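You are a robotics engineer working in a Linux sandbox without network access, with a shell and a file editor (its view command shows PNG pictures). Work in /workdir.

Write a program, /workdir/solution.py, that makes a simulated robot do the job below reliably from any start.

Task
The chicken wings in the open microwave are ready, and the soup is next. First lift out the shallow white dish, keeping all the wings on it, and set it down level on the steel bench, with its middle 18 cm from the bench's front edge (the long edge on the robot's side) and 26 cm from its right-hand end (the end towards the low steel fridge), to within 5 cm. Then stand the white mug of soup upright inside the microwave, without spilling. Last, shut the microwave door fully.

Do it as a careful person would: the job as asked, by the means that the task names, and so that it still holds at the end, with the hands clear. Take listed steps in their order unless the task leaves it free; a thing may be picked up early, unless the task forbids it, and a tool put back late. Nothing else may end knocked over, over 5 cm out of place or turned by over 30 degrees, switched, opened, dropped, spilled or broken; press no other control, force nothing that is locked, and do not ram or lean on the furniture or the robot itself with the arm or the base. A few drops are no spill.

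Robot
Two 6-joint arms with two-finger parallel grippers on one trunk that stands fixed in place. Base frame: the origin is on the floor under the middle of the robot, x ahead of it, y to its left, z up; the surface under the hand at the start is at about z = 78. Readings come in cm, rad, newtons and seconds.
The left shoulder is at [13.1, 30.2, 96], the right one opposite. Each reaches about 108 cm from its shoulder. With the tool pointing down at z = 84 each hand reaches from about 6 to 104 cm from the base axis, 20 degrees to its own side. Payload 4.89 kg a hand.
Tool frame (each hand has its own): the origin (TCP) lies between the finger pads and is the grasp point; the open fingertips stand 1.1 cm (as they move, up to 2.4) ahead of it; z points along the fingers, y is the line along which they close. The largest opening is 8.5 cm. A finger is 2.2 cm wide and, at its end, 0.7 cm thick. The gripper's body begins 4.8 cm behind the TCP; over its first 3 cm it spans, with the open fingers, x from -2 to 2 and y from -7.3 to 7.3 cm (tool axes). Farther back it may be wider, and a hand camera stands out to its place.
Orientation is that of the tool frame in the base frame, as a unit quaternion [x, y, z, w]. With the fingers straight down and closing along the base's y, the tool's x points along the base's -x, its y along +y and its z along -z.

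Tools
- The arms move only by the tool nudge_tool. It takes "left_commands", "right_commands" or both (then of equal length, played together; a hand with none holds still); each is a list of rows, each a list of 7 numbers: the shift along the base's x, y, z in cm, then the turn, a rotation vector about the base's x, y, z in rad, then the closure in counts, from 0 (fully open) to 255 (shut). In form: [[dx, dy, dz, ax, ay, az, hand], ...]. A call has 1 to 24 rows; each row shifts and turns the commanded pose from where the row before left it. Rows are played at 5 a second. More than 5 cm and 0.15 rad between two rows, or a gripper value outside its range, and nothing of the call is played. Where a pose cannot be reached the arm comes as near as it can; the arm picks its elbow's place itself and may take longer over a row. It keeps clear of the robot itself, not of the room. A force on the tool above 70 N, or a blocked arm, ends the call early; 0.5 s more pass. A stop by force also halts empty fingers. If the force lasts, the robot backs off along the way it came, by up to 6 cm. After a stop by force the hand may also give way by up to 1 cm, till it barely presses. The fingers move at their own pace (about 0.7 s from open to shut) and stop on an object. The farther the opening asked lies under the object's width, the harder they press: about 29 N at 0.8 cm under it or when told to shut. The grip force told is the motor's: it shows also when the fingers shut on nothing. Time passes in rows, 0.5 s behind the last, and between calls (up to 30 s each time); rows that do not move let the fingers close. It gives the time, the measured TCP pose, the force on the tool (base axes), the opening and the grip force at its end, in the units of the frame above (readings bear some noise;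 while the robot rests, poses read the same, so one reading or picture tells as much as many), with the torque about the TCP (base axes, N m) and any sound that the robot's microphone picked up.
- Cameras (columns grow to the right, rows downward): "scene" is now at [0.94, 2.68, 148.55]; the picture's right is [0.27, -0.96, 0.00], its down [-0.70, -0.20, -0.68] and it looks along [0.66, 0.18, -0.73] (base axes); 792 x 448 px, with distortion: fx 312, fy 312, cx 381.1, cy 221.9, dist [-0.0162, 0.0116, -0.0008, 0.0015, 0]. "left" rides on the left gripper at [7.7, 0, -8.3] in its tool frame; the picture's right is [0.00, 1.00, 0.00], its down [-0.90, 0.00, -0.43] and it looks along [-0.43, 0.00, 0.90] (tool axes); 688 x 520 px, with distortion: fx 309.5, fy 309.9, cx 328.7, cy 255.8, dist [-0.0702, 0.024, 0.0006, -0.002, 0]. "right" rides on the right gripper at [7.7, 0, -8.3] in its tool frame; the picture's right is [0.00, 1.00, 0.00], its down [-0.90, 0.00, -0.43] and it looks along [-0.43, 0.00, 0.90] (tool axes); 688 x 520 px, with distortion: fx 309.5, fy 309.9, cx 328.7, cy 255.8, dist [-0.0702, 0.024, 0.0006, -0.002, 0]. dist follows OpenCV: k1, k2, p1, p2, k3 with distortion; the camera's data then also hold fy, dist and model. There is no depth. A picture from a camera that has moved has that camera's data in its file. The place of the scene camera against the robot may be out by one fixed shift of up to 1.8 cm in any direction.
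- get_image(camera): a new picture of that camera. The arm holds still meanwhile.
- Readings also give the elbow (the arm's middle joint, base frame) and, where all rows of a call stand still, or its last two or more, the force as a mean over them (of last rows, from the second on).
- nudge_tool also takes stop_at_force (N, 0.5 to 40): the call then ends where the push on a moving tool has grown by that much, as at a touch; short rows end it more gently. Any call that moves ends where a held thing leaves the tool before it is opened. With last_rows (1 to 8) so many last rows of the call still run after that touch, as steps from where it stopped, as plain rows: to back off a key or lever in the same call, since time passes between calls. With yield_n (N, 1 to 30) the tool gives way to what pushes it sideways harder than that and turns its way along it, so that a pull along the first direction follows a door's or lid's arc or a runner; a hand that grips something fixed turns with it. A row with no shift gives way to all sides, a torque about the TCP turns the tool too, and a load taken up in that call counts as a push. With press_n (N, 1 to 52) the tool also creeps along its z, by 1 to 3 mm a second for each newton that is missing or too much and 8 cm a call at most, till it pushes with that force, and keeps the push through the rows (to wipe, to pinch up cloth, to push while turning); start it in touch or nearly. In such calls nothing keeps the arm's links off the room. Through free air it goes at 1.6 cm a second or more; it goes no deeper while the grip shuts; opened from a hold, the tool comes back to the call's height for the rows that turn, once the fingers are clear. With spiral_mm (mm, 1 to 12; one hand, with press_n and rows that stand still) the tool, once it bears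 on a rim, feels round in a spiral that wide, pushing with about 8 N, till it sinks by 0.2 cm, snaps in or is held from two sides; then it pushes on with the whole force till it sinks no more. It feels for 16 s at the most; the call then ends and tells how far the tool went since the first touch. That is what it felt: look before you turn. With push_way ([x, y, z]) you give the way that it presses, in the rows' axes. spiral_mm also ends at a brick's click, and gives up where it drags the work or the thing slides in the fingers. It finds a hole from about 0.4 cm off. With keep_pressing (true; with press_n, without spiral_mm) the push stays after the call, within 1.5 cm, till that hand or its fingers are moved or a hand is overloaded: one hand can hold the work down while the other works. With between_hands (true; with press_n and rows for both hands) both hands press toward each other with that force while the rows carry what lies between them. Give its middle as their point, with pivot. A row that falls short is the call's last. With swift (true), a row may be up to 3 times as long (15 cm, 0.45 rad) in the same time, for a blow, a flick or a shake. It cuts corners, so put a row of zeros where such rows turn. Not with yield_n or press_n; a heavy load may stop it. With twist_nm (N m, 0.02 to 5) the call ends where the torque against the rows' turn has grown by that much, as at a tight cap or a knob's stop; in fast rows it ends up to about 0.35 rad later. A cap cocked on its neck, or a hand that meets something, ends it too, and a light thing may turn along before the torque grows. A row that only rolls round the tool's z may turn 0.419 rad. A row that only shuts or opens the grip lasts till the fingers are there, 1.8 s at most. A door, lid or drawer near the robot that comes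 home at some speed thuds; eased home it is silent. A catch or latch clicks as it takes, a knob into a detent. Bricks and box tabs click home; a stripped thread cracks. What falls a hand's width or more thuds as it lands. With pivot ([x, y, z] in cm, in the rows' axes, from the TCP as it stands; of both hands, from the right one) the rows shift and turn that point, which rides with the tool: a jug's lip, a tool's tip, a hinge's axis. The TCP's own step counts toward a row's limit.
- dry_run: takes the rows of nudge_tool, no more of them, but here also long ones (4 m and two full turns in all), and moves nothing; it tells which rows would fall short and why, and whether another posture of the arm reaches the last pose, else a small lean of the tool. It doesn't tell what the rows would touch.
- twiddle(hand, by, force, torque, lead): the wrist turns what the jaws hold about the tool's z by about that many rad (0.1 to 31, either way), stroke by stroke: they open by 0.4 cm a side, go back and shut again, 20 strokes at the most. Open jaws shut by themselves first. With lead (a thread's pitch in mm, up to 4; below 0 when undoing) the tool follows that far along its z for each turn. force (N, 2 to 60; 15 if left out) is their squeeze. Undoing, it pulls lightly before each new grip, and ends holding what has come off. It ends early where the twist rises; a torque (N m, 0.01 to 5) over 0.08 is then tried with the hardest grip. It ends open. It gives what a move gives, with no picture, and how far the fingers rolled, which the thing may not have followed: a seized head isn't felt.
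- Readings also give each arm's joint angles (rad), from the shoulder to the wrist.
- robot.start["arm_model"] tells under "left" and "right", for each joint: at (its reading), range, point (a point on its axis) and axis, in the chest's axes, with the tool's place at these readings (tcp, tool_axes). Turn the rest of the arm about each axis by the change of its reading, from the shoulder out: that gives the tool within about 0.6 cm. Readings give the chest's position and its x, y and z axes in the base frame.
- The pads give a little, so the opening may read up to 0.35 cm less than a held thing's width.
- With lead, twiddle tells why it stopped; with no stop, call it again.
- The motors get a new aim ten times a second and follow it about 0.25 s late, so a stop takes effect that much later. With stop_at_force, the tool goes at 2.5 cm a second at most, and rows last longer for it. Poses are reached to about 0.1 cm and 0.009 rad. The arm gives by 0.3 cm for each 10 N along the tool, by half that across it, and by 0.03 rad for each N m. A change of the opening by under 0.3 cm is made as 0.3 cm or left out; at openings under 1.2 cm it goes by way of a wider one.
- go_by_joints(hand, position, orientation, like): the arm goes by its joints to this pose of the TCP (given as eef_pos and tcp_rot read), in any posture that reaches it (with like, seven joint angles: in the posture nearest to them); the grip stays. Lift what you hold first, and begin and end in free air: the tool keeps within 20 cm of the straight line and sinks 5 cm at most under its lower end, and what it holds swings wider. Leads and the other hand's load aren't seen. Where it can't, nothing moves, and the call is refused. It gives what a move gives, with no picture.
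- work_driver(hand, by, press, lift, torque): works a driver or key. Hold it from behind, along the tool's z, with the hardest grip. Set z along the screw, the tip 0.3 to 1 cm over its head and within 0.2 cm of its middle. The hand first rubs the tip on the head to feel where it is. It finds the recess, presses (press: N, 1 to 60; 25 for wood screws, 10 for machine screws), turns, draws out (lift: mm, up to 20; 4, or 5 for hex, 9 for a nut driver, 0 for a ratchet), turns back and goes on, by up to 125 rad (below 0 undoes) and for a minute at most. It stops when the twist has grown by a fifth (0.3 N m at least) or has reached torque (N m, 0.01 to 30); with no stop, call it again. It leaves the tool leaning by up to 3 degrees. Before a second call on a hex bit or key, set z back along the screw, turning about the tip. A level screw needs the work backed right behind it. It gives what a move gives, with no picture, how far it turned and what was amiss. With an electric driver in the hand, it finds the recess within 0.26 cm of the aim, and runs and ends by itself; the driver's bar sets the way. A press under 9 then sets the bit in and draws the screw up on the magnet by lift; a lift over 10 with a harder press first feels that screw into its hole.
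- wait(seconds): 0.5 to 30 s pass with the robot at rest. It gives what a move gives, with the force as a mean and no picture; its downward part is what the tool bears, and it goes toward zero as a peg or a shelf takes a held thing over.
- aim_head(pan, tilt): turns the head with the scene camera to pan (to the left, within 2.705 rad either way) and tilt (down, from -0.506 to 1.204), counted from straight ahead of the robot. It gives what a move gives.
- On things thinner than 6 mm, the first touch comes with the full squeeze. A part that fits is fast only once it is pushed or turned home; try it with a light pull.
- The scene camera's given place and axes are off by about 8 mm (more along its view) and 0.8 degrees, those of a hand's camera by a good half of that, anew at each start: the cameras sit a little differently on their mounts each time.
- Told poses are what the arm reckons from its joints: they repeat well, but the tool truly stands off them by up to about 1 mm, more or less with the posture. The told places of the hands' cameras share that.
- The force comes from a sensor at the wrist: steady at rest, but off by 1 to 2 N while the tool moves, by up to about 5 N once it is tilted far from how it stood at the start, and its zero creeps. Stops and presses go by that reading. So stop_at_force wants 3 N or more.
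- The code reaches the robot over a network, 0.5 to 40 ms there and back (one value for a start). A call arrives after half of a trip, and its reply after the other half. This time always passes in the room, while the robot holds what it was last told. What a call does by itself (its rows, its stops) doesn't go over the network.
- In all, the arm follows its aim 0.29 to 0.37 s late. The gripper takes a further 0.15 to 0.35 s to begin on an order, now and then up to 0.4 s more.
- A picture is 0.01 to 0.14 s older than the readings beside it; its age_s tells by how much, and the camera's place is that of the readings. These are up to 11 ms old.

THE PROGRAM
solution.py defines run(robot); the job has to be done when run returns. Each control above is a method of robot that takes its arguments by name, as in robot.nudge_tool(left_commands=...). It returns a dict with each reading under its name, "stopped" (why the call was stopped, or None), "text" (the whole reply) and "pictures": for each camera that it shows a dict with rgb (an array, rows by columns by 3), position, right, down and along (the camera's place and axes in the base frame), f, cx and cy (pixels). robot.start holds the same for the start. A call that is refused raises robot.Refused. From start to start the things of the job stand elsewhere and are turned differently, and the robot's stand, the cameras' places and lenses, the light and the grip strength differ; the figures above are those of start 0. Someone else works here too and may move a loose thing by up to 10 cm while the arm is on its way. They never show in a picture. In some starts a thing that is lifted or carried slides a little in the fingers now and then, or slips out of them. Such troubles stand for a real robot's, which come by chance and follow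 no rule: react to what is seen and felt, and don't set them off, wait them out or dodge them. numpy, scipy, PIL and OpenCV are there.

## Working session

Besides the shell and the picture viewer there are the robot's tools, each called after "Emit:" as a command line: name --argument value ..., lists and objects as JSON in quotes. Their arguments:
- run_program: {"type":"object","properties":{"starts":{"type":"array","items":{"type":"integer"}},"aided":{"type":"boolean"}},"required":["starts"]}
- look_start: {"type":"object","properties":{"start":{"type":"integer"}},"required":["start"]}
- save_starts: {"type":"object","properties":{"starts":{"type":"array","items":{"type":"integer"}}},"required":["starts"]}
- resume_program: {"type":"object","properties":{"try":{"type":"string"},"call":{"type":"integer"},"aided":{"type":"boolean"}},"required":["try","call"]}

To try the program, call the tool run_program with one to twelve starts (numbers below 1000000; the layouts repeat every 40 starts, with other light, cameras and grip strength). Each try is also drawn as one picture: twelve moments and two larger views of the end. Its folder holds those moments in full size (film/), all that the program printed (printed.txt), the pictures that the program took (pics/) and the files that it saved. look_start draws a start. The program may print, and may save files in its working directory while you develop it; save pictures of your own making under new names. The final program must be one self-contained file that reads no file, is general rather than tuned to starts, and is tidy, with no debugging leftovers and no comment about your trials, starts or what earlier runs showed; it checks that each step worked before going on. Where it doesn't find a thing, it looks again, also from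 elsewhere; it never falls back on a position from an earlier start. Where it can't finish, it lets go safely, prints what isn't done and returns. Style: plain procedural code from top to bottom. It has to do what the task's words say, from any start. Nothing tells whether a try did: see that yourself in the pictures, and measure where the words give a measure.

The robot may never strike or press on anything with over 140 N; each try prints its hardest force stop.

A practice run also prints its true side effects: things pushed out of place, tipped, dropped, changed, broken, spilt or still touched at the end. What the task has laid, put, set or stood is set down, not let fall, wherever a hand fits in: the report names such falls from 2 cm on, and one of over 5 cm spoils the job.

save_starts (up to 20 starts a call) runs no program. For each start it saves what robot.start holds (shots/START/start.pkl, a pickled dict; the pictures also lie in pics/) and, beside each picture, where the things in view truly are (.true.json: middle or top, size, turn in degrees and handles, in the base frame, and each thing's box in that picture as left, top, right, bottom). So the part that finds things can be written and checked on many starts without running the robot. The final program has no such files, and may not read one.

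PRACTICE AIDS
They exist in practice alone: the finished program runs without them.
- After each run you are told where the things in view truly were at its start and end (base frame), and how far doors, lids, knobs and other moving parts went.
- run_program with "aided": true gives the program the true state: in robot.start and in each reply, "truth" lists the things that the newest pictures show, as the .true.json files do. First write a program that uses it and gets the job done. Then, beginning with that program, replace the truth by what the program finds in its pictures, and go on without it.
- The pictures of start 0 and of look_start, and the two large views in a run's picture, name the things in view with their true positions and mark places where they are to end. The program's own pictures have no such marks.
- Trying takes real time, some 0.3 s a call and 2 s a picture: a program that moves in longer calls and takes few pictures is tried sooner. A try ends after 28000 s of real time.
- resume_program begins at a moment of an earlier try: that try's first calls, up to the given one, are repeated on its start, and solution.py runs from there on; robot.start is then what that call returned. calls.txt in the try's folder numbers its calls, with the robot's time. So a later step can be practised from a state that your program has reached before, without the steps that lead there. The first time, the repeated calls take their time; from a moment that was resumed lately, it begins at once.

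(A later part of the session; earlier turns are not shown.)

Emit:
run_program --starts '[237,238,239,241,242,243,244,245,246,247,248,249]'

```text
start 237: the program ran to its end; ended at 230 s after 93 calls; force stops 0; side effects: none; picture: runs/041_start237/film.png
truly, at the start (base frame, cm): wing dish middle [111.3, 36.4, 96.7], turned -90.0 degrees; prep bench top [59.5, 48.0, 78.0], turned -90.0 degrees; mug middle [43.6, 40.9, 82.7], turned 65.0 degrees; microwave top [118.9, 38.8, 95.3], turned -90.0 degrees; microwave door middle [75.4, 57.3, 108.2], turned to 85.0 degrees (shut 0.0, open 105.0)
truly, at the end (base frame, cm): wing dish middle [43.2, 9.5, 79.4], turned -83.0 degrees; prep bench top [59.5, 48.0, 78.0], turned -90.0 degrees; mug middle [110.0, 36.9, 100.1], turned 16.0 degrees; microwave door middle [96.9, 37.3, 108.2], turned to 0.0 degrees (shut 0.0, open 105.0); defrost key middle [96.0, 12.8, 114.8], slid to -0.0 (shut 0.0, open 0.2); half power key middle [96.0, 12.8, 112.8], slid to -0.0 (shut 0.0, open 0.2); number one key middle [96.0, 10.5, 114.1], slid to -0.0 (shut 0.0, open 0.2); medium power key middle [96.0, 12.8, 110.7], slid to -0.0 (shut 0.0, open 0.2); number two key middle [96.0, 8.3, 114.1], slid to -0.0 (shut 0.0, open 0.2); full power key middle [96.0, 12.8, 108.7], slid to -0.0 (shut 0.0, open 0.2); number three key middle [96.0, 10.5, 110.6], slid to -0.0 (shut 0.0, open 0.2); number four key middle [96.0, 8.3, 110.6], slid to -0.0 (shut 0.0, open 0.2); time key middle [96.0, 12.8, 105.9], slid to -0.0 (shut 0.0, open 0.2); number five key middle [96.0, 10.5, 107.1], slid to -0.0 (shut 0.0, open 0.2); number six key middle [96.0, 8.3, 107.1], slid to -0.0 (shut 0.0, open 0.2); stop key middle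 [96.0, 12.8, 103.1], slid to -0.0 (shut 0.0, open 0.2)
truly, parts that move: microwave door turns from 0 (shut) to 105 (open) degrees: 85 at the start, -0 to 85 on the way, 0 at the end; medium power key slides from 0 (shut) to 2 (open) mm: -0 at the start, -0 to -0 on the way, -0 at the end; full power key slides from 0 (shut) to 2 (open) mm: -0 at the start, -0 to -0 on the way, -0 at the end; defrost key slides from 0 (shut) to 2 (open) mm: -0 at the start, -0 to -0 on the way, -0 at the end; half power key slides from 0 (shut) to 2 (open) mm: -0 at the start, -0 to -0 on the way, -0 at the end; number one key slides from 0 (shut) to 2 (open) mm: -0 at the start, -0 to -0 on the way, -0 at the end; number three key slides from 0 (shut) to 2 (open) mm: -0 at the start, -0 to -0 on the way, -0 at the end; time key slides from 0 (shut) to 2 (open) mm: -0 at the start, -0 to -0 on the way, -0 at the end
Done: the dish is on the bench, the mug is in the microwave, the door is shut.

start 238: the program ran to its end; ended at 228 s after 92 calls; force stops 0; side effects: none; picture: runs/041_start238/film.png
truly, at the start (base frame, cm): wing dish middle [111.3, 41.4, 96.7], turned -90.0 degrees; prep bench top [59.5, 53.0, 78.0], turned -90.0 degrees; mug middle [36.7, 45.2, 82.7], turned 46.0 degrees; microwave door middle [75.4, 62.3, 108.2], turned to 85.0 degrees (shut 0.0, open 105.0); dial middle [64.0, -5.0, 82.8], turned to 0.0 degrees (shut 0.0, open 355.0)
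truly, at the end (base frame, cm): wing dish middle [43.6, 15.2, 79.4], turned -78.0 degrees; prep bench top [59.5, 53.0, 78.0], turned -90.0 degrees; mug middle [110.3, 42.3, 100.1], turned 17.0 degrees; microwave door middle [96.9, 42.3, 108.2], turned to 0.0 degrees (shut 0.0, open 105.0); defrost key middle [96.0, 17.8, 114.8], slid to -0.0 (shut 0.0, open 0.2); half power key middle [96.0, 17.8, 112.8], slid to -0.0 (shut 0.0, open 0.2); number one key middle [96.0, 15.5, 114.1], slid to -0.0 (shut 0.0, open 0.2); medium power key middle [96.0, 17.8, 110.7], slid to -0.0 (shut 0.0, open 0.2); full power key middle [96.0, 17.8, 108.7], slid to -0.0 (shut 0.0, open 0.2); number two key middle [96.0, 13.3, 114.1], slid to -0.0 (shut 0.0, open 0.2); number three key middle [96.0, 15.5, 110.6], slid to -0.0 (shut 0.0, open 0.2); number four key middle [96.0, 13.3, 110.6], slid to -0.0 (shut 0.0, open 0.2); time key middle [96.0, 17.8, 105.9], slid to -0.0 (shut 0.0, open 0.2); number five key middle [96.0, 15.5, 107.1], slid to -0.0 (shut 0.0, open 0.2); number six key middle [96.0, 13.3, 107.1], slid to -0.0 (shut 0.0, open 0.2); stop key middle [96.0, 17.8, 103.1], slid to -0.0 (shut 0.0, open 0.2)
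truly, parts that move: microwave door turns from 0 (shut) to 105 (open) degrees: 85 at the start, -0 to 85 on the way, 0 at the end; dial turns from 0 (shut) to 355 (open) degrees: 0 at the start, 0 to 0 on the way, 0 at the end; defrost key slides from 0 (shut) to 2 (open) mm: -0 at the start, -0 to -0 on the way, -0 at the end; half power key slides from 0 (shut) to 2 (open) mm: -0 at the start, -0 to -0 on the way, -0 at the end; medium power key slides from 0 (shut) to 2 (open) mm: -0 at the start, -0 to -0 on the way, -0 at the end; full power key slides from 0 (shut) to 2 (open) mm: -0 at the start, -0 to -0 on the way, -0 at the end; number one key slides from 0 (shut) to 2 (open) mm: -0 at the start, -0 to -0 on the way, -0 at the end; number three key slides from 0 (shut) to 2 (open) mm: -0 at the start, -0 to -0 on the way, -0 at the end
Done: the dish is on the bench, the mug is in the microwave, the door is shut.

start 239: the program ran to its end; ended at 237 s after 94 calls; force stops 0; side effects: none; picture: runs/041_start239/film.png
truly, at the start (base frame, cm): wing dish middle [111.3, 31.4, 96.7], turned -90.0 degrees; prep bench top [59.5, 43.0, 78.0], turned -90.0 degrees; mug middle [40.4, 32.1, 82.7], turned 146.0 degrees; microwave door middle [75.4, 52.3, 108.2], turned to 85.0 degrees (shut 0.0, open 105.0); dial middle [64.0, -15.0, 82.8], turned to 0.0 degrees (shut 0.0, open 355.0); kitchen timer middle [64.0, -15.0, 79.7], turned -110.0 degrees
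truly, at the end (base frame, cm): wing dish middle [43.7, 4.8, 79.4], turned -88.0 degrees; prep bench top [59.5, 43.0, 78.0], turned -90.0 degrees; mug middle [110.2, 32.0, 100.1], turned 17.0 degrees; microwave door middle [96.9, 32.3, 108.2], turned to 0.0 degrees (shut 0.0, open 105.0); defrost key middle [96.0, 7.8, 114.8], slid to -0.0 (shut 0.0, open 0.2); half power key middle [96.0, 7.8, 112.8], slid to -0.0 (shut 0.0, open 0.2); number one key middle [96.0, 5.5, 114.1], slid to -0.0 (shut 0.0, open 0.2); medium power key middle [96.0, 7.8, 110.7], slid to -0.0 (shut 0.0, open 0.2); full power key middle [96.0, 7.8, 108.7], slid to -0.0 (shut 0.0, open 0.2); number two key middle [96.0, 3.3, 114.1], slid to -0.0 (shut 0.0, open 0.2); number three key middle [96.0, 5.5, 110.6], slid to -0.0 (shut 0.0, open 0.2); number four key middle [96.0, 3.3, 110.6], slid to -0.0 (shut 0.0, open 0.2); time key middle [96.0, 7.8, 105.9], slid to -0.0 (shut 0.0, open 0.2); number five key middle [96.0, 5.5, 107.1], slid to -0.0 (shut 0.0, open 0.2); number six key middle [96.0, 3.3, 107.1], slid to -0.0 (shut 0.0, open 0.2); stop key middle [96.0, 7.8, 103.1], slid to -0.0 (shut 0.0, open 0.2)
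truly, parts that move: microwave door turns from 0 (shut) to 105 (open) degrees: 85 at the start, -0 to 85 on the way, 0 at the end; dial turns from 0 (shut) to 355 (open) degrees: 0 at the start, 0 to 0 on the way, 0 at the end; half power key slides from 0 (shut) to 2 (open) mm: -0 at the start, -0 to -0 on the way, -0 at the end; defrost key slides from 0 (shut) to 2 (open) mm: -0 at the start, -0 to -0 on the way, -0 at the end; medium power key slides from 0 (shut) to 2 (open) mm: -0 at the start, -0 to -0 on the way, -0 at the end; full power key slides from 0 (shut) to 2 (open) mm: -0 at the start, -0 to -0 on the way, -0 at the end; time key slides from 0 (shut) to 2 (open) mm: -0 at the start, -0 to -0 on the way, -0 at the end; number one key slides from 0 (shut) to 2 (open) mm: -0 at the start, -0 to -0 on the way, -0 at the end
Done: the dish is on the bench, the mug is in the microwave, the door is shut.

start 241: the program ran to its end; ended at 247 s after 93 calls; force stops 0; side effects: none; picture: runs/041_start241/film.png
truly, at the start (base frame, cm): wing dish middle [111.3, 31.4, 96.7], turned -90.0 degrees; prep bench top [59.5, 43.0, 78.0], turned -90.0 degrees; mug middle [40.4, 30.7, 82.7], turned 124.0 degrees; microwave door middle [75.4, 52.3, 108.2], turned to 85.0 degrees (shut 0.0, open 105.0)
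truly, at the end (base frame, cm): wing dish middle [43.3, 5.0, 79.4], turned -88.0 degrees; prep bench top [59.5, 43.0, 78.0], turned -90.0 degrees; mug middle [110.3, 32.3, 100.1], turned 17.0 degrees; microwave door middle [96.9, 32.3, 108.2], turned to 0.0 degrees (shut 0.0, open 105.0); defrost key middle [96.0, 7.8, 114.8], slid to -0.0 (shut 0.0, open 0.2); half power key middle [96.0, 7.8, 112.8], slid to -0.0 (shut 0.0, open 0.2); number one key middle [96.0, 5.5, 114.1], slid to -0.0 (shut 0.0, open 0.2); medium power key middle [96.0, 7.8, 110.7], slid to -0.0 (shut 0.0, open 0.2); full power key middle [96.0, 7.8, 108.7], slid to -0.0 (shut 0.0, open 0.2); number two key middle [96.0, 3.3, 114.1], slid to -0.0 (shut 0.0, open 0.2); number three key middle [96.0, 5.5, 110.6], slid to -0.0 (shut 0.0, open 0.2); number four key middle [96.0, 3.3, 110.6], slid to -0.0 (shut 0.0, open 0.2); time key middle [96.0, 7.8, 105.9], slid to -0.0 (shut 0.0, open 0.2); number five key middle [96.0, 5.5, 107.1], slid to -0.0 (shut 0.0, open 0.2); number six key middle [96.0, 3.3, 107.1], slid to -0.0 (shut 0.0, open 0.2); stop key middle [96.0, 7.8, 103.1], slid to -0.0 (shut 0.0, open 0.2)
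truly, parts that move: microwave door turns from 0 (shut) to 105 (open) degrees: 85 at the start, -0 to 85 on the way, 0 at the end; half power key slides from 0 (shut) to 2 (open) mm: -0 at the start, -0 to -0 on the way, -0 at the end; defrost key slides from 0 (shut) to 2 (open) mm: -0 at the start, -0 to -0 on the way, -0 at the end; medium power key slides from 0 (shut) to 2 (open) mm: -0 at the start, -0 to -0 on the way, -0 at the end; full power key slides from 0 (shut) to 2 (open) mm: -0 at the start, -0 to -0 on the way, -0 at the end; time key slides from 0 (shut) to 2 (open) mm: -0 at the start, -0 to -0 on the way, -0 at the end; number one key slides from 0 (shut) to 2 (open) mm: -0 at the start, -0 to -0 on the way, -0 at the end; number three key slides from 0 (shut) to 2 (open) mm: -0 at the start, -0 to -0 on the way, -0 at the end
Done: the dish is on the bench, the mug is in the microwave, the door is shut.

start 242: the program ran to its end; ended at 237 s after 93 calls; force stops 0; side effects: none; picture: runs/041_start242/film.png
truly, at the start (base frame, cm): wing dish middle [111.3, 31.4, 96.7], turned -90.0 degrees; prep bench top [59.5, 43.0, 78.0], turned -90.0 degrees; mug middle [45.4, 24.9, 82.7], turned -152.0 degrees; microwave top [118.9, 33.8, 95.3], turned -90.0 degrees; microwave door middle [75.4, 52.3, 108.2], turned to 85.0 degrees (shut 0.0, open 105.0)
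truly, at the end (base frame, cm): wing dish middle [43.7, 5.9, 79.4], turned -87.0 degrees; prep bench top [59.5, 43.0, 78.0], turned -90.0 degrees; mug middle [110.0, 32.8, 100.1], turned 17.0 degrees; microwave door middle [96.9, 32.3, 108.2], turned to 0.0 degrees (shut 0.0, open 105.0); defrost key middle [96.0, 7.8, 114.8], slid to -0.0 (shut 0.0, open 0.2); half power key middle [96.0, 7.8, 112.8], slid to -0.0 (shut 0.0, open 0.2); number one key middle [96.0, 5.5, 114.1], slid to -0.0 (shut 0.0, open 0.2); medium power key middle [96.0, 7.8, 110.7], slid to -0.0 (shut 0.0, open 0.2); full power key middle [96.0, 7.8, 108.7], slid to -0.0 (shut 0.0, open 0.2); number two key middle [96.0, 3.3, 114.1], slid to -0.0 (shut 0.0, open 0.2); number three key middle [96.0, 5.5, 110.6], slid to -0.0 (shut 0.0, open 0.2); number four key middle [96.0, 3.3, 110.6], slid to -0.0 (shut 0.0, open 0.2); time key middle [96.0, 7.8, 105.9], slid to -0.0 (shut 0.0, open 0.2); number five key middle [96.0, 5.5, 107.1], slid to -0.0 (shut 0.0, open 0.2); number six key middle [96.0, 3.3, 107.1], slid to -0.0 (shut 0.0, open 0.2); stop key middle [96.0, 7.8, 103.1], slid to -0.0 (shut 0.0, open 0.2)
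truly, parts that move: microwave door turns from 0 (shut) to 105 (open) degrees: 85 at the start, -0 to 85 on the way, 0 at the end; defrost key slides from 0 (shut) to 2 (open) mm: -0 at the start, -0 to -0 on the way, -0 at the end; half power key slides from 0 (shut) to 2 (open) mm: -0 at the start, -0 to -0 on the way, -0 at the end; medium power key slides from 0 (shut) to 2 (open) mm: -0 at the start, -0 to -0 on the way, -0 at the end; full power key slides from 0 (shut) to 2 (open) mm: -0 at the start, -0 to -0 on the way, -0 at the end; number one key slides from 0 (shut) to 2 (open) mm: -0 at the start, -0 to -0 on the way, -0 at the end; time key slides from 0 (shut) to 2 (open) mm: -0 at the start, -0 to -0 on the way, -0 at the end; number three key slides from 0 (shut) to 2 (open) mm: -0 at the start, -0 to -0 on the way, -0 at the end
Done: the dish is on the bench, the mug is in the microwave, the door is shut.

start 243: the program ran to its end; ended at 235 s after 92 calls; force stops 0; side effects: none; picture: runs/041_start243/film.png
truly, at the start (base frame, cm): wing dish middle [111.3, 51.4, 96.7], turned -90.0 degrees; prep bench top [59.5, 63.0, 78.0], turned -90.0 degrees; mug middle [27.3, 71.4, 82.7], turned 91.0 degrees; microwave door middle [75.4, 72.3, 108.2], turned to 85.0 degrees (shut 0.0, open 105.0)
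truly, at the end (base frame, cm): wing dish middle [43.6, 25.1, 79.4], turned -67.0 degrees; prep bench top [59.5, 63.0, 78.0], turned -90.0 degrees; mug middle [110.2, 52.1, 100.1], turned 17.0 degrees; microwave door middle [96.9, 52.3, 108.2], turned to 0.0 degrees (shut 0.0, open 105.0); defrost key middle [96.0, 27.8, 114.8], slid to -0.0 (shut 0.0, open 0.2); half power key middle [96.0, 27.8, 112.8], slid to -0.0 (shut 0.0, open 0.2); number one key middle [96.0, 25.5, 114.1], slid to -0.0 (shut 0.0, open 0.2); medium power key middle [96.0, 27.8, 110.7], slid to -0.0 (shut 0.0, open 0.2); full power key middle [96.0, 27.8, 108.7], slid to -0.0 (shut 0.0, open 0.2); number two key middle [96.0, 23.3, 114.1], slid to -0.0 (shut 0.0, open 0.2); number three key middle [96.0, 25.5, 110.6], slid to -0.0 (shut 0.0, open 0.2); number four key middle [96.0, 23.3, 110.6], slid to -0.0 (shut 0.0, open 0.2); time key middle [96.0, 27.8, 105.9], slid to -0.0 (shut 0.0, open 0.2); number five key middle [96.0, 25.5, 107.1], slid to -0.0 (shut 0.0, open 0.2); number six key middle [96.0, 23.3, 107.1], slid to -0.0 (shut 0.0, open 0.2); stop key middle [96.0, 27.8, 103.1], slid to -0.0 (shut 0.0, open 0.2)
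truly, parts that move: microwave door turns from 0 (shut) to 105 (open) degrees: 85 at the start, -0 to 85 on the way, 0 at the end; dial turns from 0 (shut) to 355 (open) degrees: 0 at the start, 0 to 0 on the way, 0 at the end; defrost key slides from 0 (shut) to 2 (open) mm: -0 at the start, -0 to -0 on the way, -0 at the end; number one key slides from 0 (shut) to 2 (open) mm: -0 at the start, -0 to -0 on the way, -0 at the end; half power key slides from 0 (shut) to 2 (open) mm: -0 at the start, -0 to -0 on the way, -0 at the end; number two key slides from 0 (shut) to 2 (open) mm: -0 at the start, -0 to -0 on the way, -0 at the end; medium power key slides from 0 (shut) to 2 (open) mm: -0 at the start, -0 to -0 on the way, -0 at the end; number three key slides from 0 (shut) to 2 (open) mm: -0 at the start, -0 to -0 on the way, -0 at the end
Done: the dish is on the bench, the mug is in the microwave, the door is shut.

start 244: the program ran to its end; ended at 231 s after 93 calls; force stops 0; side effects: none; picture: runs/041_start244/film.png
truly, at the start (base frame, cm): wing dish middle [111.3, 41.4, 96.7], turned -90.0 degrees; prep bench top [59.5, 53.0, 78.0], turned -90.0 degrees; mug middle [46.3, 48.1, 82.7], turned 82.0 degrees; microwave door middle [75.4, 62.3, 108.2], turned to 85.0 degrees (shut 0.0, open 105.0); dial middle [64.0, -5.0, 82.8], turned to 0.0 degrees (shut 0.0, open 355.0)
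truly, at the end (base frame, cm): wing dish middle [44.3, 15.4, 79.4], turned -80.0 degrees; prep bench top [59.5, 53.0, 78.0], turned -90.0 degrees; mug middle [110.1, 42.5, 100.1], turned 18.0 degrees; microwave door middle [96.9, 42.3, 108.2], turned to 0.0 degrees (shut 0.0, open 105.0); defrost key middle [96.0, 17.8, 114.8], slid to -0.0 (shut 0.0, open 0.2); half power key middle [96.0, 17.8, 112.8], slid to -0.0 (shut 0.0, open 0.2); number one key middle [96.0, 15.5, 114.1], slid to -0.0 (shut 0.0, open 0.2); medium power key middle [96.0, 17.8, 110.7], slid to -0.0 (shut 0.0, open 0.2); full power key middle [96.0, 17.8, 108.7], slid to -0.0 (shut 0.0, open 0.2); number two key middle [96.0, 13.3, 114.1], slid to -0.0 (shut 0.0, open 0.2); number three key middle [96.0, 15.5, 110.6], slid to -0.0 (shut 0.0, open 0.2); number four key middle [96.0, 13.3, 110.6], slid to -0.0 (shut 0.0, open 0.2); time key middle [96.0, 17.8, 105.9], slid to -0.0 (shut 0.0, open 0.2); number five key middle [96.0, 15.5, 107.1], slid to -0.0 (shut 0.0, open 0.2); number six key middle [96.0, 13.3, 107.1], slid to -0.0 (shut 0.0, open 0.2); stop key middle [96.0, 17.8, 103.1], slid to -0.0 (shut 0.0, open 0.2)
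truly, parts that move: microwave door turns from 0 (shut) to 105 (open) degrees: 85 at the start, -0 to 85 on the way, 0 at the end; dial turns from 0 (shut) to 355 (open) degrees: 0 at the start, 0 to 0 on the way, 0 at the end; defrost key slides from 0 (shut) to 2 (open) mm: -0 at the start, -0 to -0 on the way, -0 at the end; half power key slides from 0 (shut) to 2 (open) mm: -0 at the start, -0 to -0 on the way, -0 at the end; medium power key slides from 0 (shut) to 2 (open) mm: -0 at the start, -0 to -0 on the way, -0 at the end; full power key slides from 0 (shut) to 2 (open) mm: -0 at the start, -0 to -0 on the way, -0 at the end; number one key slides from 0 (shut) to 2 (open) mm: -0 at the start, -0 to -0 on the way, -0 at the end; number three key slides from 0 (shut) to 2 (open) mm: -0 at the start, -0 to -0 on the way, -0 at the end
Done: the dish is on the bench, the mug is in the microwave, the door is shut.

start 245: the program ran to its end; ended at 277 s after 118 calls; force stops 0; side effects: none; picture: runs/041_start245/film.png
truly, at the start (base frame, cm): wing dish middle [111.3, 31.4, 96.7], turned -90.0 degrees; prep bench top [59.5, 43.0, 78.0], turned -90.0 degrees; mug middle [30.8, 24.5, 82.7], turned 27.0 degrees; microwave door middle [75.4, 52.3, 108.2], turned to 85.0 degrees (shut 0.0, open 105.0); dial middle [64.0, -15.0, 82.8], turned to 0.0 degrees (shut 0.0, open 355.0); kitchen timer middle [64.0, -15.0, 79.7], turned -110.0 degrees
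truly, at the end (base frame, cm): wing dish middle [42.8, 5.0, 79.4], turned -86.0 degrees; prep bench top [59.5, 43.0, 78.0], turned -90.0 degrees; mug middle [110.3, 32.2, 100.1], turned 17.0 degrees; microwave door middle [96.9, 32.3, 108.2], turned to 0.0 degrees (shut 0.0, open 105.0); defrost key middle [96.0, 7.8, 114.8], slid to -0.0 (shut 0.0, open 0.2); half power key middle [96.0, 7.8, 112.8], slid to -0.0 (shut 0.0, open 0.2); number one key middle [96.0, 5.5, 114.1], slid to -0.0 (shut 0.0, open 0.2); medium power key middle [96.0, 7.8, 110.7], slid to -0.0 (shut 0.0, open 0.2); full power key middle [96.0, 7.8, 108.7], slid to -0.0 (shut 0.0, open 0.2); number two key middle [96.0, 3.3, 114.1], slid to -0.0 (shut 0.0, open 0.2); number three key middle [96.0, 5.5, 110.6], slid to -0.0 (shut 0.0, open 0.2); number four key middle [96.0, 3.3, 110.6], slid to -0.0 (shut 0.0, open 0.2); time key middle [96.0, 7.8, 105.9], slid to -0.0 (shut 0.0, open 0.2); number five key middle [96.0, 5.5, 107.1], slid to -0.0 (shut 0.0, open 0.2); number six key middle [96.0, 3.3, 107.1], slid to -0.0 (shut 0.0, open 0.2); stop key middle [96.0, 7.8, 103.1], slid to -0.0 (shut 0.0, open 0.2)
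truly, parts that move: microwave door turns from 0 (shut) to 105 (open) degrees: 85 at the start, -0 to 85 on the way, 0 at the end; dial turns from 0 (shut) to 355 (open) degrees: 0 at the start, 0 to 0 on the way, 0 at the end; defrost key slides from 0 (shut) to 2 (open) mm: -0 at the start, -0 to -0 on the way, -0 at the end; half power key slides from 0 (shut) to 2 (open) mm: -0 at the start, -0 to -0 on the way, -0 at the end; medium power key slides from 0 (shut) to 2 (open) mm: -0 at the start, -0 to -0 on the way, -0 at the end; full power key slides from 0 (shut) to 2 (open) mm: -0 at the start, -0 to -0 on the way, -0 at the end; number one key slides from 0 (shut) to 2 (open) mm: -0 at the start, -0 to -0 on the way, -0 at the end; time key slides from 0 (shut) to 2 (open) mm: -0 at the start, -0 to -0 on the way, -0 at the end
Done: the dish is on the bench, the mug is in the microwave, the door is shut.

start 246: the program ran to its end; ended at 237 s after 93 calls; force stops 0; side effects: none; picture: runs/041_start246/film.png
truly, at the start (base frame, cm): wing dish middle [111.3, 31.4, 96.7], turned -90.0 degrees; prep bench top [59.5, 43.0, 78.0], turned -90.0 degrees; mug middle [30.4, 34.0, 82.7], turned -125.0 degrees; microwave top [118.9, 33.8, 95.3], turned -90.0 degrees; microwave door middle [75.4, 52.3, 108.2], turned to 85.0 degrees (shut 0.0, open 105.0); soup tub lid middle [59.0, 81.5, 91.8], turned -90.0 degrees; microfibre cloth middle [59.5, 39.5, 78.3], its own corners [[51.4, 46.6, 78.1], [51.4, 46.0, 78.3], [51.8, 46.1, 78.4], [52.1, 46.4, 78.6]], 27% lying open; tongs middle [36.5, 60.5, 79.5], turned -90.0 degrees
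truly, at the end (base frame, cm): wing dish middle [44.0, 5.1, 79.4], turned -88.0 degrees; prep bench top [59.5, 43.0, 78.0], turned -90.0 degrees; mug middle [110.1, 32.2, 100.1], turned 18.0 degrees; microwave door middle [96.9, 32.3, 108.2], turned to 0.0 degrees (shut 0.0, open 105.0); defrost key middle [96.0, 7.8, 114.8], slid to -0.0 (shut 0.0, open 0.2); half power key middle [96.0, 7.8, 112.8], slid to -0.0 (shut 0.0, open 0.2); number one key middle [96.0, 5.5, 114.1], slid to -0.0 (shut 0.0, open 0.2); medium power key middle [96.0, 7.8, 110.7], slid to -0.0 (shut 0.0, open 0.2); number two key middle [96.0, 3.3, 114.1], slid to -0.0 (shut 0.0, open 0.2); full power key middle [96.0, 7.8, 108.7], slid to -0.0 (shut 0.0, open 0.2); number three key middle [96.0, 5.5, 110.6], slid to -0.0 (shut 0.0, open 0.2); number four key middle [96.0, 3.3, 110.6], slid to -0.0 (shut 0.0, open 0.2); time key middle [96.0, 7.8, 105.9], slid to -0.0 (shut 0.0, open 0.2); number five key middle [96.0, 5.5, 107.1], slid to -0.0 (shut 0.0, open 0.2); number six key middle [96.0, 3.3, 107.1], slid to -0.0 (shut 0.0, open 0.2); stop key middle [96.0, 7.8, 103.1], slid to -0.0 (shut 0.0, open 0.2)
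truly, parts that move: microwave door turns from 0 (shut) to 105 (open) degrees: 85 at the start, -0 to 85 on the way, 0 at the end; defrost key slides from 0 (shut) to 2 (open) mm: -0 at the start, -0 to -0 on the way, -0 at the end; half power key slides from 0 (shut) to 2 (open) mm: -0 at the start, -0 to -0 on the way, -0 at the end; medium power key slides from 0 (shut) to 2 (open) mm: -0 at the start, -0 to -0 on the way, -0 at the end; full power key slides from 0 (shut) to 2 (open) mm: -0 at the start, -0 to -0 on the way, -0 at the end; number one key slides from 0 (shut) to 2 (open) mm: -0 at the start, -0 to -0 on the way, -0 at the end; time key slides from 0 (shut) to 2 (open) mm: -0 at the start, -0 to -0 on the way, -0 at the end; number three key slides from 0 (shut) to 2 (open) mm: -0 at the start, -0 to -0 on the way, -0 at the end
Done: the dish is on the bench, the mug is in the microwave, the door is shut.

start 247: the program ran to its end; ended at 234 s after 92 calls; force stops 0; side effects: none; picture: runs/041_start247/film.png
truly, at the start (base frame, cm): wing dish middle [111.3, 31.4, 96.7], turned -90.0 degrees; prep bench top [59.5, 43.0, 78.0], turned -90.0 degrees; mug middle [48.9, 24.9, 82.7], turned -157.0 degrees; microwave door middle [75.4, 52.3, 108.2], turned to 85.0 degrees (shut 0.0, open 105.0)
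truly, at the end (base frame, cm): wing dish middle [43.1, 4.7, 79.4], turned -88.0 degrees; prep bench top [59.5, 43.0, 78.0], turned -90.0 degrees; mug middle [110.2, 32.0, 100.1], turned 17.0 degrees; microwave door middle [96.9, 32.3, 108.2], turned to 0.0 degrees (shut 0.0, open 105.0); defrost key middle [96.0, 7.8, 114.8], slid to -0.0 (shut 0.0, open 0.2); half power key middle [96.0, 7.8, 112.8], slid to -0.0 (shut 0.0, open 0.2); number one key middle [96.0, 5.5, 114.1], slid to -0.0 (shut 0.0, open 0.2); medium power key middle [96.0, 7.8, 110.7], slid to -0.0 (shut 0.0, open 0.2); full power key middle [96.0, 7.8, 108.7], slid to -0.0 (shut 0.0, open 0.2); number two key middle [96.0, 3.3, 114.1], slid to -0.0 (shut 0.0, open 0.2); number three key middle [96.0, 5.5, 110.6], slid to -0.0 (shut 0.0, open 0.2); number four key middle [96.0, 3.3, 110.6], slid to -0.0 (shut 0.0, open 0.2); time key middle [96.0, 7.8, 105.9], slid to -0.0 (shut 0.0, open 0.2); number five key middle [96.0, 5.5, 107.1], slid to -0.0 (shut 0.0, open 0.2); number six key middle [96.0, 3.3, 107.1], slid to -0.0 (shut 0.0, open 0.2); stop key middle [96.0, 7.8, 103.1], slid to -0.0 (shut 0.0, open 0.2)
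truly, parts that move: microwave door turns from 0 (shut) to 105 (open) degrees: 85 at the start, -0 to 85 on the way, 0 at the end; defrost key slides from 0 (shut) to 2 (open) mm: -0 at the start, -0 to -0 on the way, -0 at the end; half power key slides from 0 (shut) to 2 (open) mm: -0 at the start, -0 to -0 on the way, -0 at the end; medium power key slides from 0 (shut) to 2 (open) mm: -0 at the start, -0 to -0 on the way, -0 at the end; full power key slides from 0 (shut) to 2 (open) mm: -0 at the start, -0 to -0 on the way, -0 at the end; number one key slides from 0 (shut) to 2 (open) mm: -0 at the start, -0 to -0 on the way, -0 at the end; time key slides from 0 (shut) to 2 (open) mm: -0 at the start, -0 to -0 on the way, -0 at the end; number three key slides from 0 (shut) to 2 (open) mm: -0 at the start, -0 to -0 on the way, -0 at the end
Done: the dish is on the bench, the mug is in the microwave, the door is shut.

start 248: the program ran to its end; ended at 196 s after 83 calls; force stops 0; side effects: mug tipped; spilled 8 ml or g; mug was dropped, not set down; something was spilt; mug was let fall 7 cm into its place; picture: runs/041_start248/film.png
truly, at the start (base frame, cm): wing dish middle [111.2, 31.4, 96.7], turned -90.0 degrees; prep bench top [59.5, 43.0, 78.0], turned -90.0 degrees; mug middle [38.7, 28.6, 82.7], turned -108.0 degrees; microwave top [118.9, 33.8, 95.3], turned -90.0 degrees; microwave door middle [75.4, 52.3, 108.2], turned to 85.0 degrees (shut 0.0, open 105.0); dial middle [64.0, -15.0, 82.8], turned to 0.0 degrees (shut 0.0, open 355.0); kitchen timer middle [64.0, -15.0, 79.7], turned -110.0 degrees
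truly, at the end (base frame, cm): wing dish middle [43.4, 4.5, 79.4], turned -88.0 degrees; prep bench top [59.5, 43.0, 78.0], turned -90.0 degrees; mug middle [80.7, 23.5, 82.0], turned 11.0 degrees; microwave top [118.9, 33.8, 95.3], turned -90.0 degrees; microwave door middle [75.4, 52.3, 108.2], turned to 85.0 degrees (shut 0.0, open 105.0)
truly, parts that move: microwave door turns from 0 (shut) to 105 (open) degrees: 85 at the start, 85 to 85 on the way, 85 at the end; dial turns from 0 (shut) to 355 (open) degrees: 0 at the start, 0 to 0 on the way, 0 at the end; defrost key slides from 0 (shut) to 2 (open) mm: -0 at the start, -0 to -0 on the way, -0 at the end; half power key slides from 0 (shut) to 2 (open) mm: -0 at the start, -0 to -0 on the way, -0 at the end; medium power key slides from 0 (shut) to 2 (open) mm: -0 at the start, -0 to -0 on the way, -0 at the end; full power key slides from 0 (shut) to 2 (open) mm: -0 at the start, -0 to -0 on the way, -0 at the end; number one key slides from 0 (shut) to 2 (open) mm: -0 at the start, -0 to -0 on the way, -0 at the end; time key slides from 0 (shut) to 2 (open) mm: -0 at the start, -0 to -0 on the way, -0 at the end
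Stopped: could not see the mug. Not done: stand the mug in the microwave, shut the door.

start 249: the program ran to its end; ended at 229 s after 93 calls; force stops 0; side effects: none; picture: runs/041_start249/film.png
truly, at the start (base frame, cm): wing dish middle [111.2, 31.4, 96.7], turned -90.0 degrees; prep bench top [59.5, 43.0, 78.0], turned -90.0 degrees; mug middle [40.5, 30.9, 82.7], turned 64.0 degrees; microwave door middle [75.4, 52.3, 108.2], turned to 85.0 degrees (shut 0.0, open 105.0)
truly, at the end (base frame, cm): wing dish middle [43.4, 5.1, 79.4], turned -87.0 degrees; prep bench top [59.5, 43.0, 78.0], turned -90.0 degrees; mug middle [110.1, 32.2, 100.1], turned 17.0 degrees; microwave door middle [96.9, 32.4, 108.2], turned to 0.0 degrees (shut 0.0, open 105.0); defrost key middle [96.0, 7.8, 114.8], slid to -0.0 (shut 0.0, open 0.2); half power key middle [96.0, 7.8, 112.8], slid to -0.0 (shut 0.0, open 0.2); number one key middle [96.0, 5.5, 114.1], slid to -0.0 (shut 0.0, open 0.2); medium power key middle [96.0, 7.8, 110.7], slid to -0.0 (shut 0.0, open 0.2); full power key middle [96.0, 7.8, 108.7], slid to -0.0 (shut 0.0, open 0.2); number two key middle [96.0, 3.3, 114.1], slid to -0.0 (shut 0.0, open 0.2); number three key middle [96.0, 5.5, 110.6], slid to -0.0 (shut 0.0, open 0.2); number four key middle [96.0, 3.3, 110.6], slid to -0.0 (shut 0.0, open 0.2); time key middle [96.0, 7.8, 105.9], slid to -0.0 (shut 0.0, open 0.2); number five key middle [96.0, 5.5, 107.1], slid to -0.0 (shut 0.0, open 0.2); number six key middle [96.0, 3.3, 107.1], slid to -0.0 (shut 0.0, open 0.2); stop key middle [96.0, 7.8, 103.1], slid to -0.0 (shut 0.0, open 0.2)
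truly, parts that move: microwave door turns from 0 (shut) to 105 (open) degrees: 85 at the start, -0 to 85 on the way, 0 at the end; defrost key slides from 0 (shut) to 2 (open) mm: -0 at the start, -0 to -0 on the way, -0 at the end; half power key slides from 0 (shut) to 2 (open) mm: -0 at the start, -0 to -0 on the way, -0 at the end; medium power key slides from 0 (shut) to 2 (open) mm: -0 at the start, -0 to -0 on the way, -0 at the end; full power key slides from 0 (shut) to 2 (open) mm: -0 at the start, -0 to -0 on the way, -0 at the end; number one key slides from 0 (shut) to 2 (open) mm: -0 at the start, -0 to -0 on the way, -0 at the end; time key slides from 0 (shut) to 2 (open) mm: -0 at the start, -0 to -0 on the way, -0 at the end; number three key slides from 0 (shut) to 2 (open) mm: -0 at the start, -0 to -0 on the way, -0 at the end
Done: the dish is on the bench, the mug is in the microwave, the door is shut.
```

```bash
cd /workdir; cut -c1-200 runs/041_start248/calls.txt | sed -n 64,84p; ls runs/041_start248/pics runs/041_start248/film; echo; cut -c1-200 runs/041_start245/calls.txt | sed -n 66,118p | tr '\n' ';'; echo; for r in runs/0{28,29,30,33,34,35}_*; do echo $r; ls $r | tr '\n' ' '; echo; done
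```

```text
64 158.5 s nudge_tool
65 160.8 s nudge_tool
66 163.5 s nudge_tool
67 165.4 s nudge_tool
68 168.2 s nudge_tool
69 170.1 s nudge_tool
70 170.2 s get_image
71 172.4 s nudge_tool
72 175.7 s nudge_tool
73 177.6 s nudge_tool
74 179.2 s nudge_tool
75 181.5 s nudge_tool
76 183.9 s nudge_tool
77 187.8 s nudge_tool
78 187.9 s get_image
79 190.0 s nudge_tool
80 190.0 s get_image
81 192.6 s nudge_tool
82 192.6 s get_image
83 196.2 s nudge_tool
runs/041_start248/film:
00_0s.png
01_14s.png
02_33s.png
03_48s.png
04_61s.png
05_84s.png
06_95s.png
07_116s.png
08_131s.png
09_147s.png
10_176s.png
11_196s.png

runs/041_start248/pics:
000_left.json
000_left.png
000_right.json
000_right.png
000_scene.json
000_scene.png
004_left.json
004_left.png
006_left.json
006_left.png
008_left.json
008_left.png
011_left.json
011_left.png
014_left.json
014_left.png
016_left.json
016_left.png
027_left.json
027_left.png
030_left.json
030_left.png
040_left.json
040_left.png
067_left.json
067_left.png
070_left.json
070_left.png
072_left.json
072_left.png
075_left.json
075_left.png
077_left.json
077_left.png
093_left.json
093_left.png
103_left.json
103_left.png
105_left.json
105_left.png
107_left.json
107_left.png

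66 157.8 s nudge_tool;67 160.0 s nudge_tool;68 162.3 s nudge_tool;69 164.1 s nudge_tool;70 166.7 s nudge_tool;71 168.5 s nudge_tool;72 168.5 s get_image;73 170.8 s nudge_tool;74 174.2 s nudge_tool;75 176.0 s nudge_tool;76 178.5 s nudge_tool;77 179.6 s nudge_tool;78 181.4 s nudge_tool;79 183.8 s nudge_tool;80 187.6 s nudge_tool;81 187.6 s get_image;82 192.2 s nudge_tool;83 192.3 s get_image;84 197.5 s nudge_tool;85 197.5 s get_image;86 199.0 s nudge_tool;87 202.4 s nudge_tool;88 204.2 s nudge_tool;89 205.6 s nudge_tool;90 206.6 s nudge_tool;91 207.6 s nudge_tool;92 210.2 s nudge_tool;93 212.0 s nudge_tool;94 214.8 s nudge_tool;95 216.6 s nudge_tool;96 216.6 s get_image;97 218.8 s nudge_tool;98 222.0 s nudge_tool;99 223.8 s nudge_tool;100 225.4 s nudge_tool;101 228.6 s nudge_tool;102 232.6 s nudge_tool;103 234.1 s nudge_tool;104 235.7 s nudge_tool;105 238.7 s nudge_tool;106 240.7 s nudge_tool;107 245.9 s nudge_tool;108 245.9 s get_image;109 251.7 s nudge_tool;110 251.7 s get_image;111 254.0 s nudge_tool;112 257.4 s nudge_tool;113 259.2 s nudge_tool;114 261.6 s nudge_tool;115 267.0 s nudge_tool;116 271.0 s nudge_tool;117 275.6 s nudge_tool;118 277.4 s nudge_tool;
runs/028_start204
01_microwave.pkl 02_fingertips.pkl 03_microwave.pkl 04_benchs_corner.pkl 05_dish_in_microwave.pkl 06_drag_dish_out.pkl 07_mug.pkl 08_dish_in_microwave.pkl 09_take_dish_out.pkl 10_dish_on_bench.pkl 11_a_free_spot_before.pkl 12_mug.pkl 13_look_at_mug_from_a.pkl 14_look_at_mug_from_a.pkl 15_mug.pkl 16_look_at_mug_from_a.pkl 17_look_at_mug_from_a.pkl 18_mug.pkl 19_look_at_mug_from_a.pkl 20_look_at_mug_from_a.pkl 21_put_mug_in.pkl 22_mug_upright_in_mic.pkl 23_door.pkl calls.txt film film.png log.txt pics printed.txt solution.py 
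runs/029_start204
calls.txt film film.png printed.txt solution.py 
runs/030_start204
calls.txt film film.png printed.txt solution.py 
runs/033_start223
calls.txt film film.png log.txt pics printed.txt solution.py 
runs/034_start223
01_mug.pkl 02_mug.pkl 03_look_at_mug_from_a.pkl 04_look_at_mug_from_a.pkl 05_look_at_mug_from_a.pkl 06_look_at_mug_from_a.pkl 07_put_mug_in.pkl 08_mug.pkl 09_look_at_mug_from_a.pkl 10_look_at_mug_from_a.pkl 11_look_at_mug_from_a.pkl 12_look_at_mug_from_a.pkl 13_look_at_mug_from_a.pkl 14_look_at_mug_from_a.pkl 15_look_at_mug_from_a.pkl 16_look_at_mug_from_a.pkl 17_look_at_mug_from_a.pkl 18_look_at_mug_from_a.pkl 19_put_mug_in.pkl 20_mug.pkl 21_look_at_mug_from_a.pkl 22_look_at_mug_from_a.pkl 23_look_at_mug_from_a.pkl 24_look_at_mug_from_a.pkl 25_look_at_mug_from_a.pkl 26_look_at_mug_from_a.pkl 27_look_at_mug_from_a.pkl 28_look_at_mug_from_a.pkl 29_look_at_mug_from_a.pkl 30_look_at_mug_from_a.pkl 31_look_at_mug_from_a.pkl 32_look_at_mug_from_a.pkl 33_look_at_mug_from_a.pkl 34_look_at_mug_from_a.pkl 35_look_at_mug_from_a.pkl 36_look_at_mug_from_a.pkl 37_put_mug_in.pkl 38_mug.pkl 39_look_at_mug_from_a.pkl 40_look_at_mug_from_a.pkl 41_put_mug_in.pkl 42_mug.pkl 43_look_at_mug_from_a.pkl 44_look_at_mug_from_a.pkl 45_look_at_mug_from_a.pkl 46_look_at_mug_from_a.pkl 47_put_mug_in.pkl 48_mug.pkl 49_mug.pkl 50_look_at_mug_from_a.pkl 51_look_at_mug_from_a.pkl 52_look_at_mug_from_a.pkl 53_look_at_mug_from_a.pkl 54_look_at_mug_from_a.pkl 55_look_at_mug_from_a.pkl 56_look_at_mug_from_a.pkl 57_look_at_mug_from_a.pkl 58_look_at_mug_from_a.pkl 59_look_at_mug_from_a.pkl 60_look_at_mug_from_a.pkl 61_look_at_mug_from_a.pkl 62_put_mug_in.pkl 63_mug.pkl 64_look_at_mug_from_a.pkl 65_look_at_mug_from_a.pkl 66_look_at_mug_from_a.pkl 67_look_at_mug_from_a.pkl 68_look_at_mug_from_a.pkl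 69_look_at_mug_from_a.pkl 70_look_at_mug_from_a.pkl 71_look_at_mug_from_a.pkl 72_look_at_mug_from_a.pkl 73_look_at_mug_from_a.pkl 74_look_at_mug_from_a.pkl 75_look_at_mug_from_a.pkl 76_look_at_mug_from_a.pkl 77_look_at_mug_from_a.pkl 78_look_at_mug_from_a.pkl 79_look_at_mug_from_a.pkl 80_look_at_mug_from_a.pkl 81_look_at_mug_from_a.pkl 82_look_at_mug_from_a.pkl 83_look_at_mug_from_a.pkl 84_look_at_mug_from_a.pkl 85_look_at_mug_from_a.pkl 86_look_at_mug_from_a.pkl 87_look_at_mug_from_a.pkl 88_look_at_mug_from_a.pkl 89_look_at_mug_from_a.pkl calls.txt film film.png log.txt pics printed.txt solution.py 
runs/035_start223
01_mug.pkl 02_mug.pkl 03_look_at_mug_from_a.pkl 04_look_at_mug_from_a.pkl 05_look_at_mug_from_a.pkl 06_look_at_mug_from_a.pkl 07_look_at_mug_from_a.pkl 08_look_at_mug_from_a.pkl 09_look_at_mug_from_a.pkl 10_look_at_mug_from_a.pkl 11_put_mug_in.pkl 12_mug.pkl 13_look_at_mug_from_a.pkl 14_look_at_mug_from_a.pkl 15_look_at_mug_from_a.pkl 16_look_at_mug_from_a.pkl 17_put_mug_in.pkl 18_mug_upright_in_mic.pkl 19_door.pkl calls.txt film film.png log.txt pics printed.txt solution.py 
```

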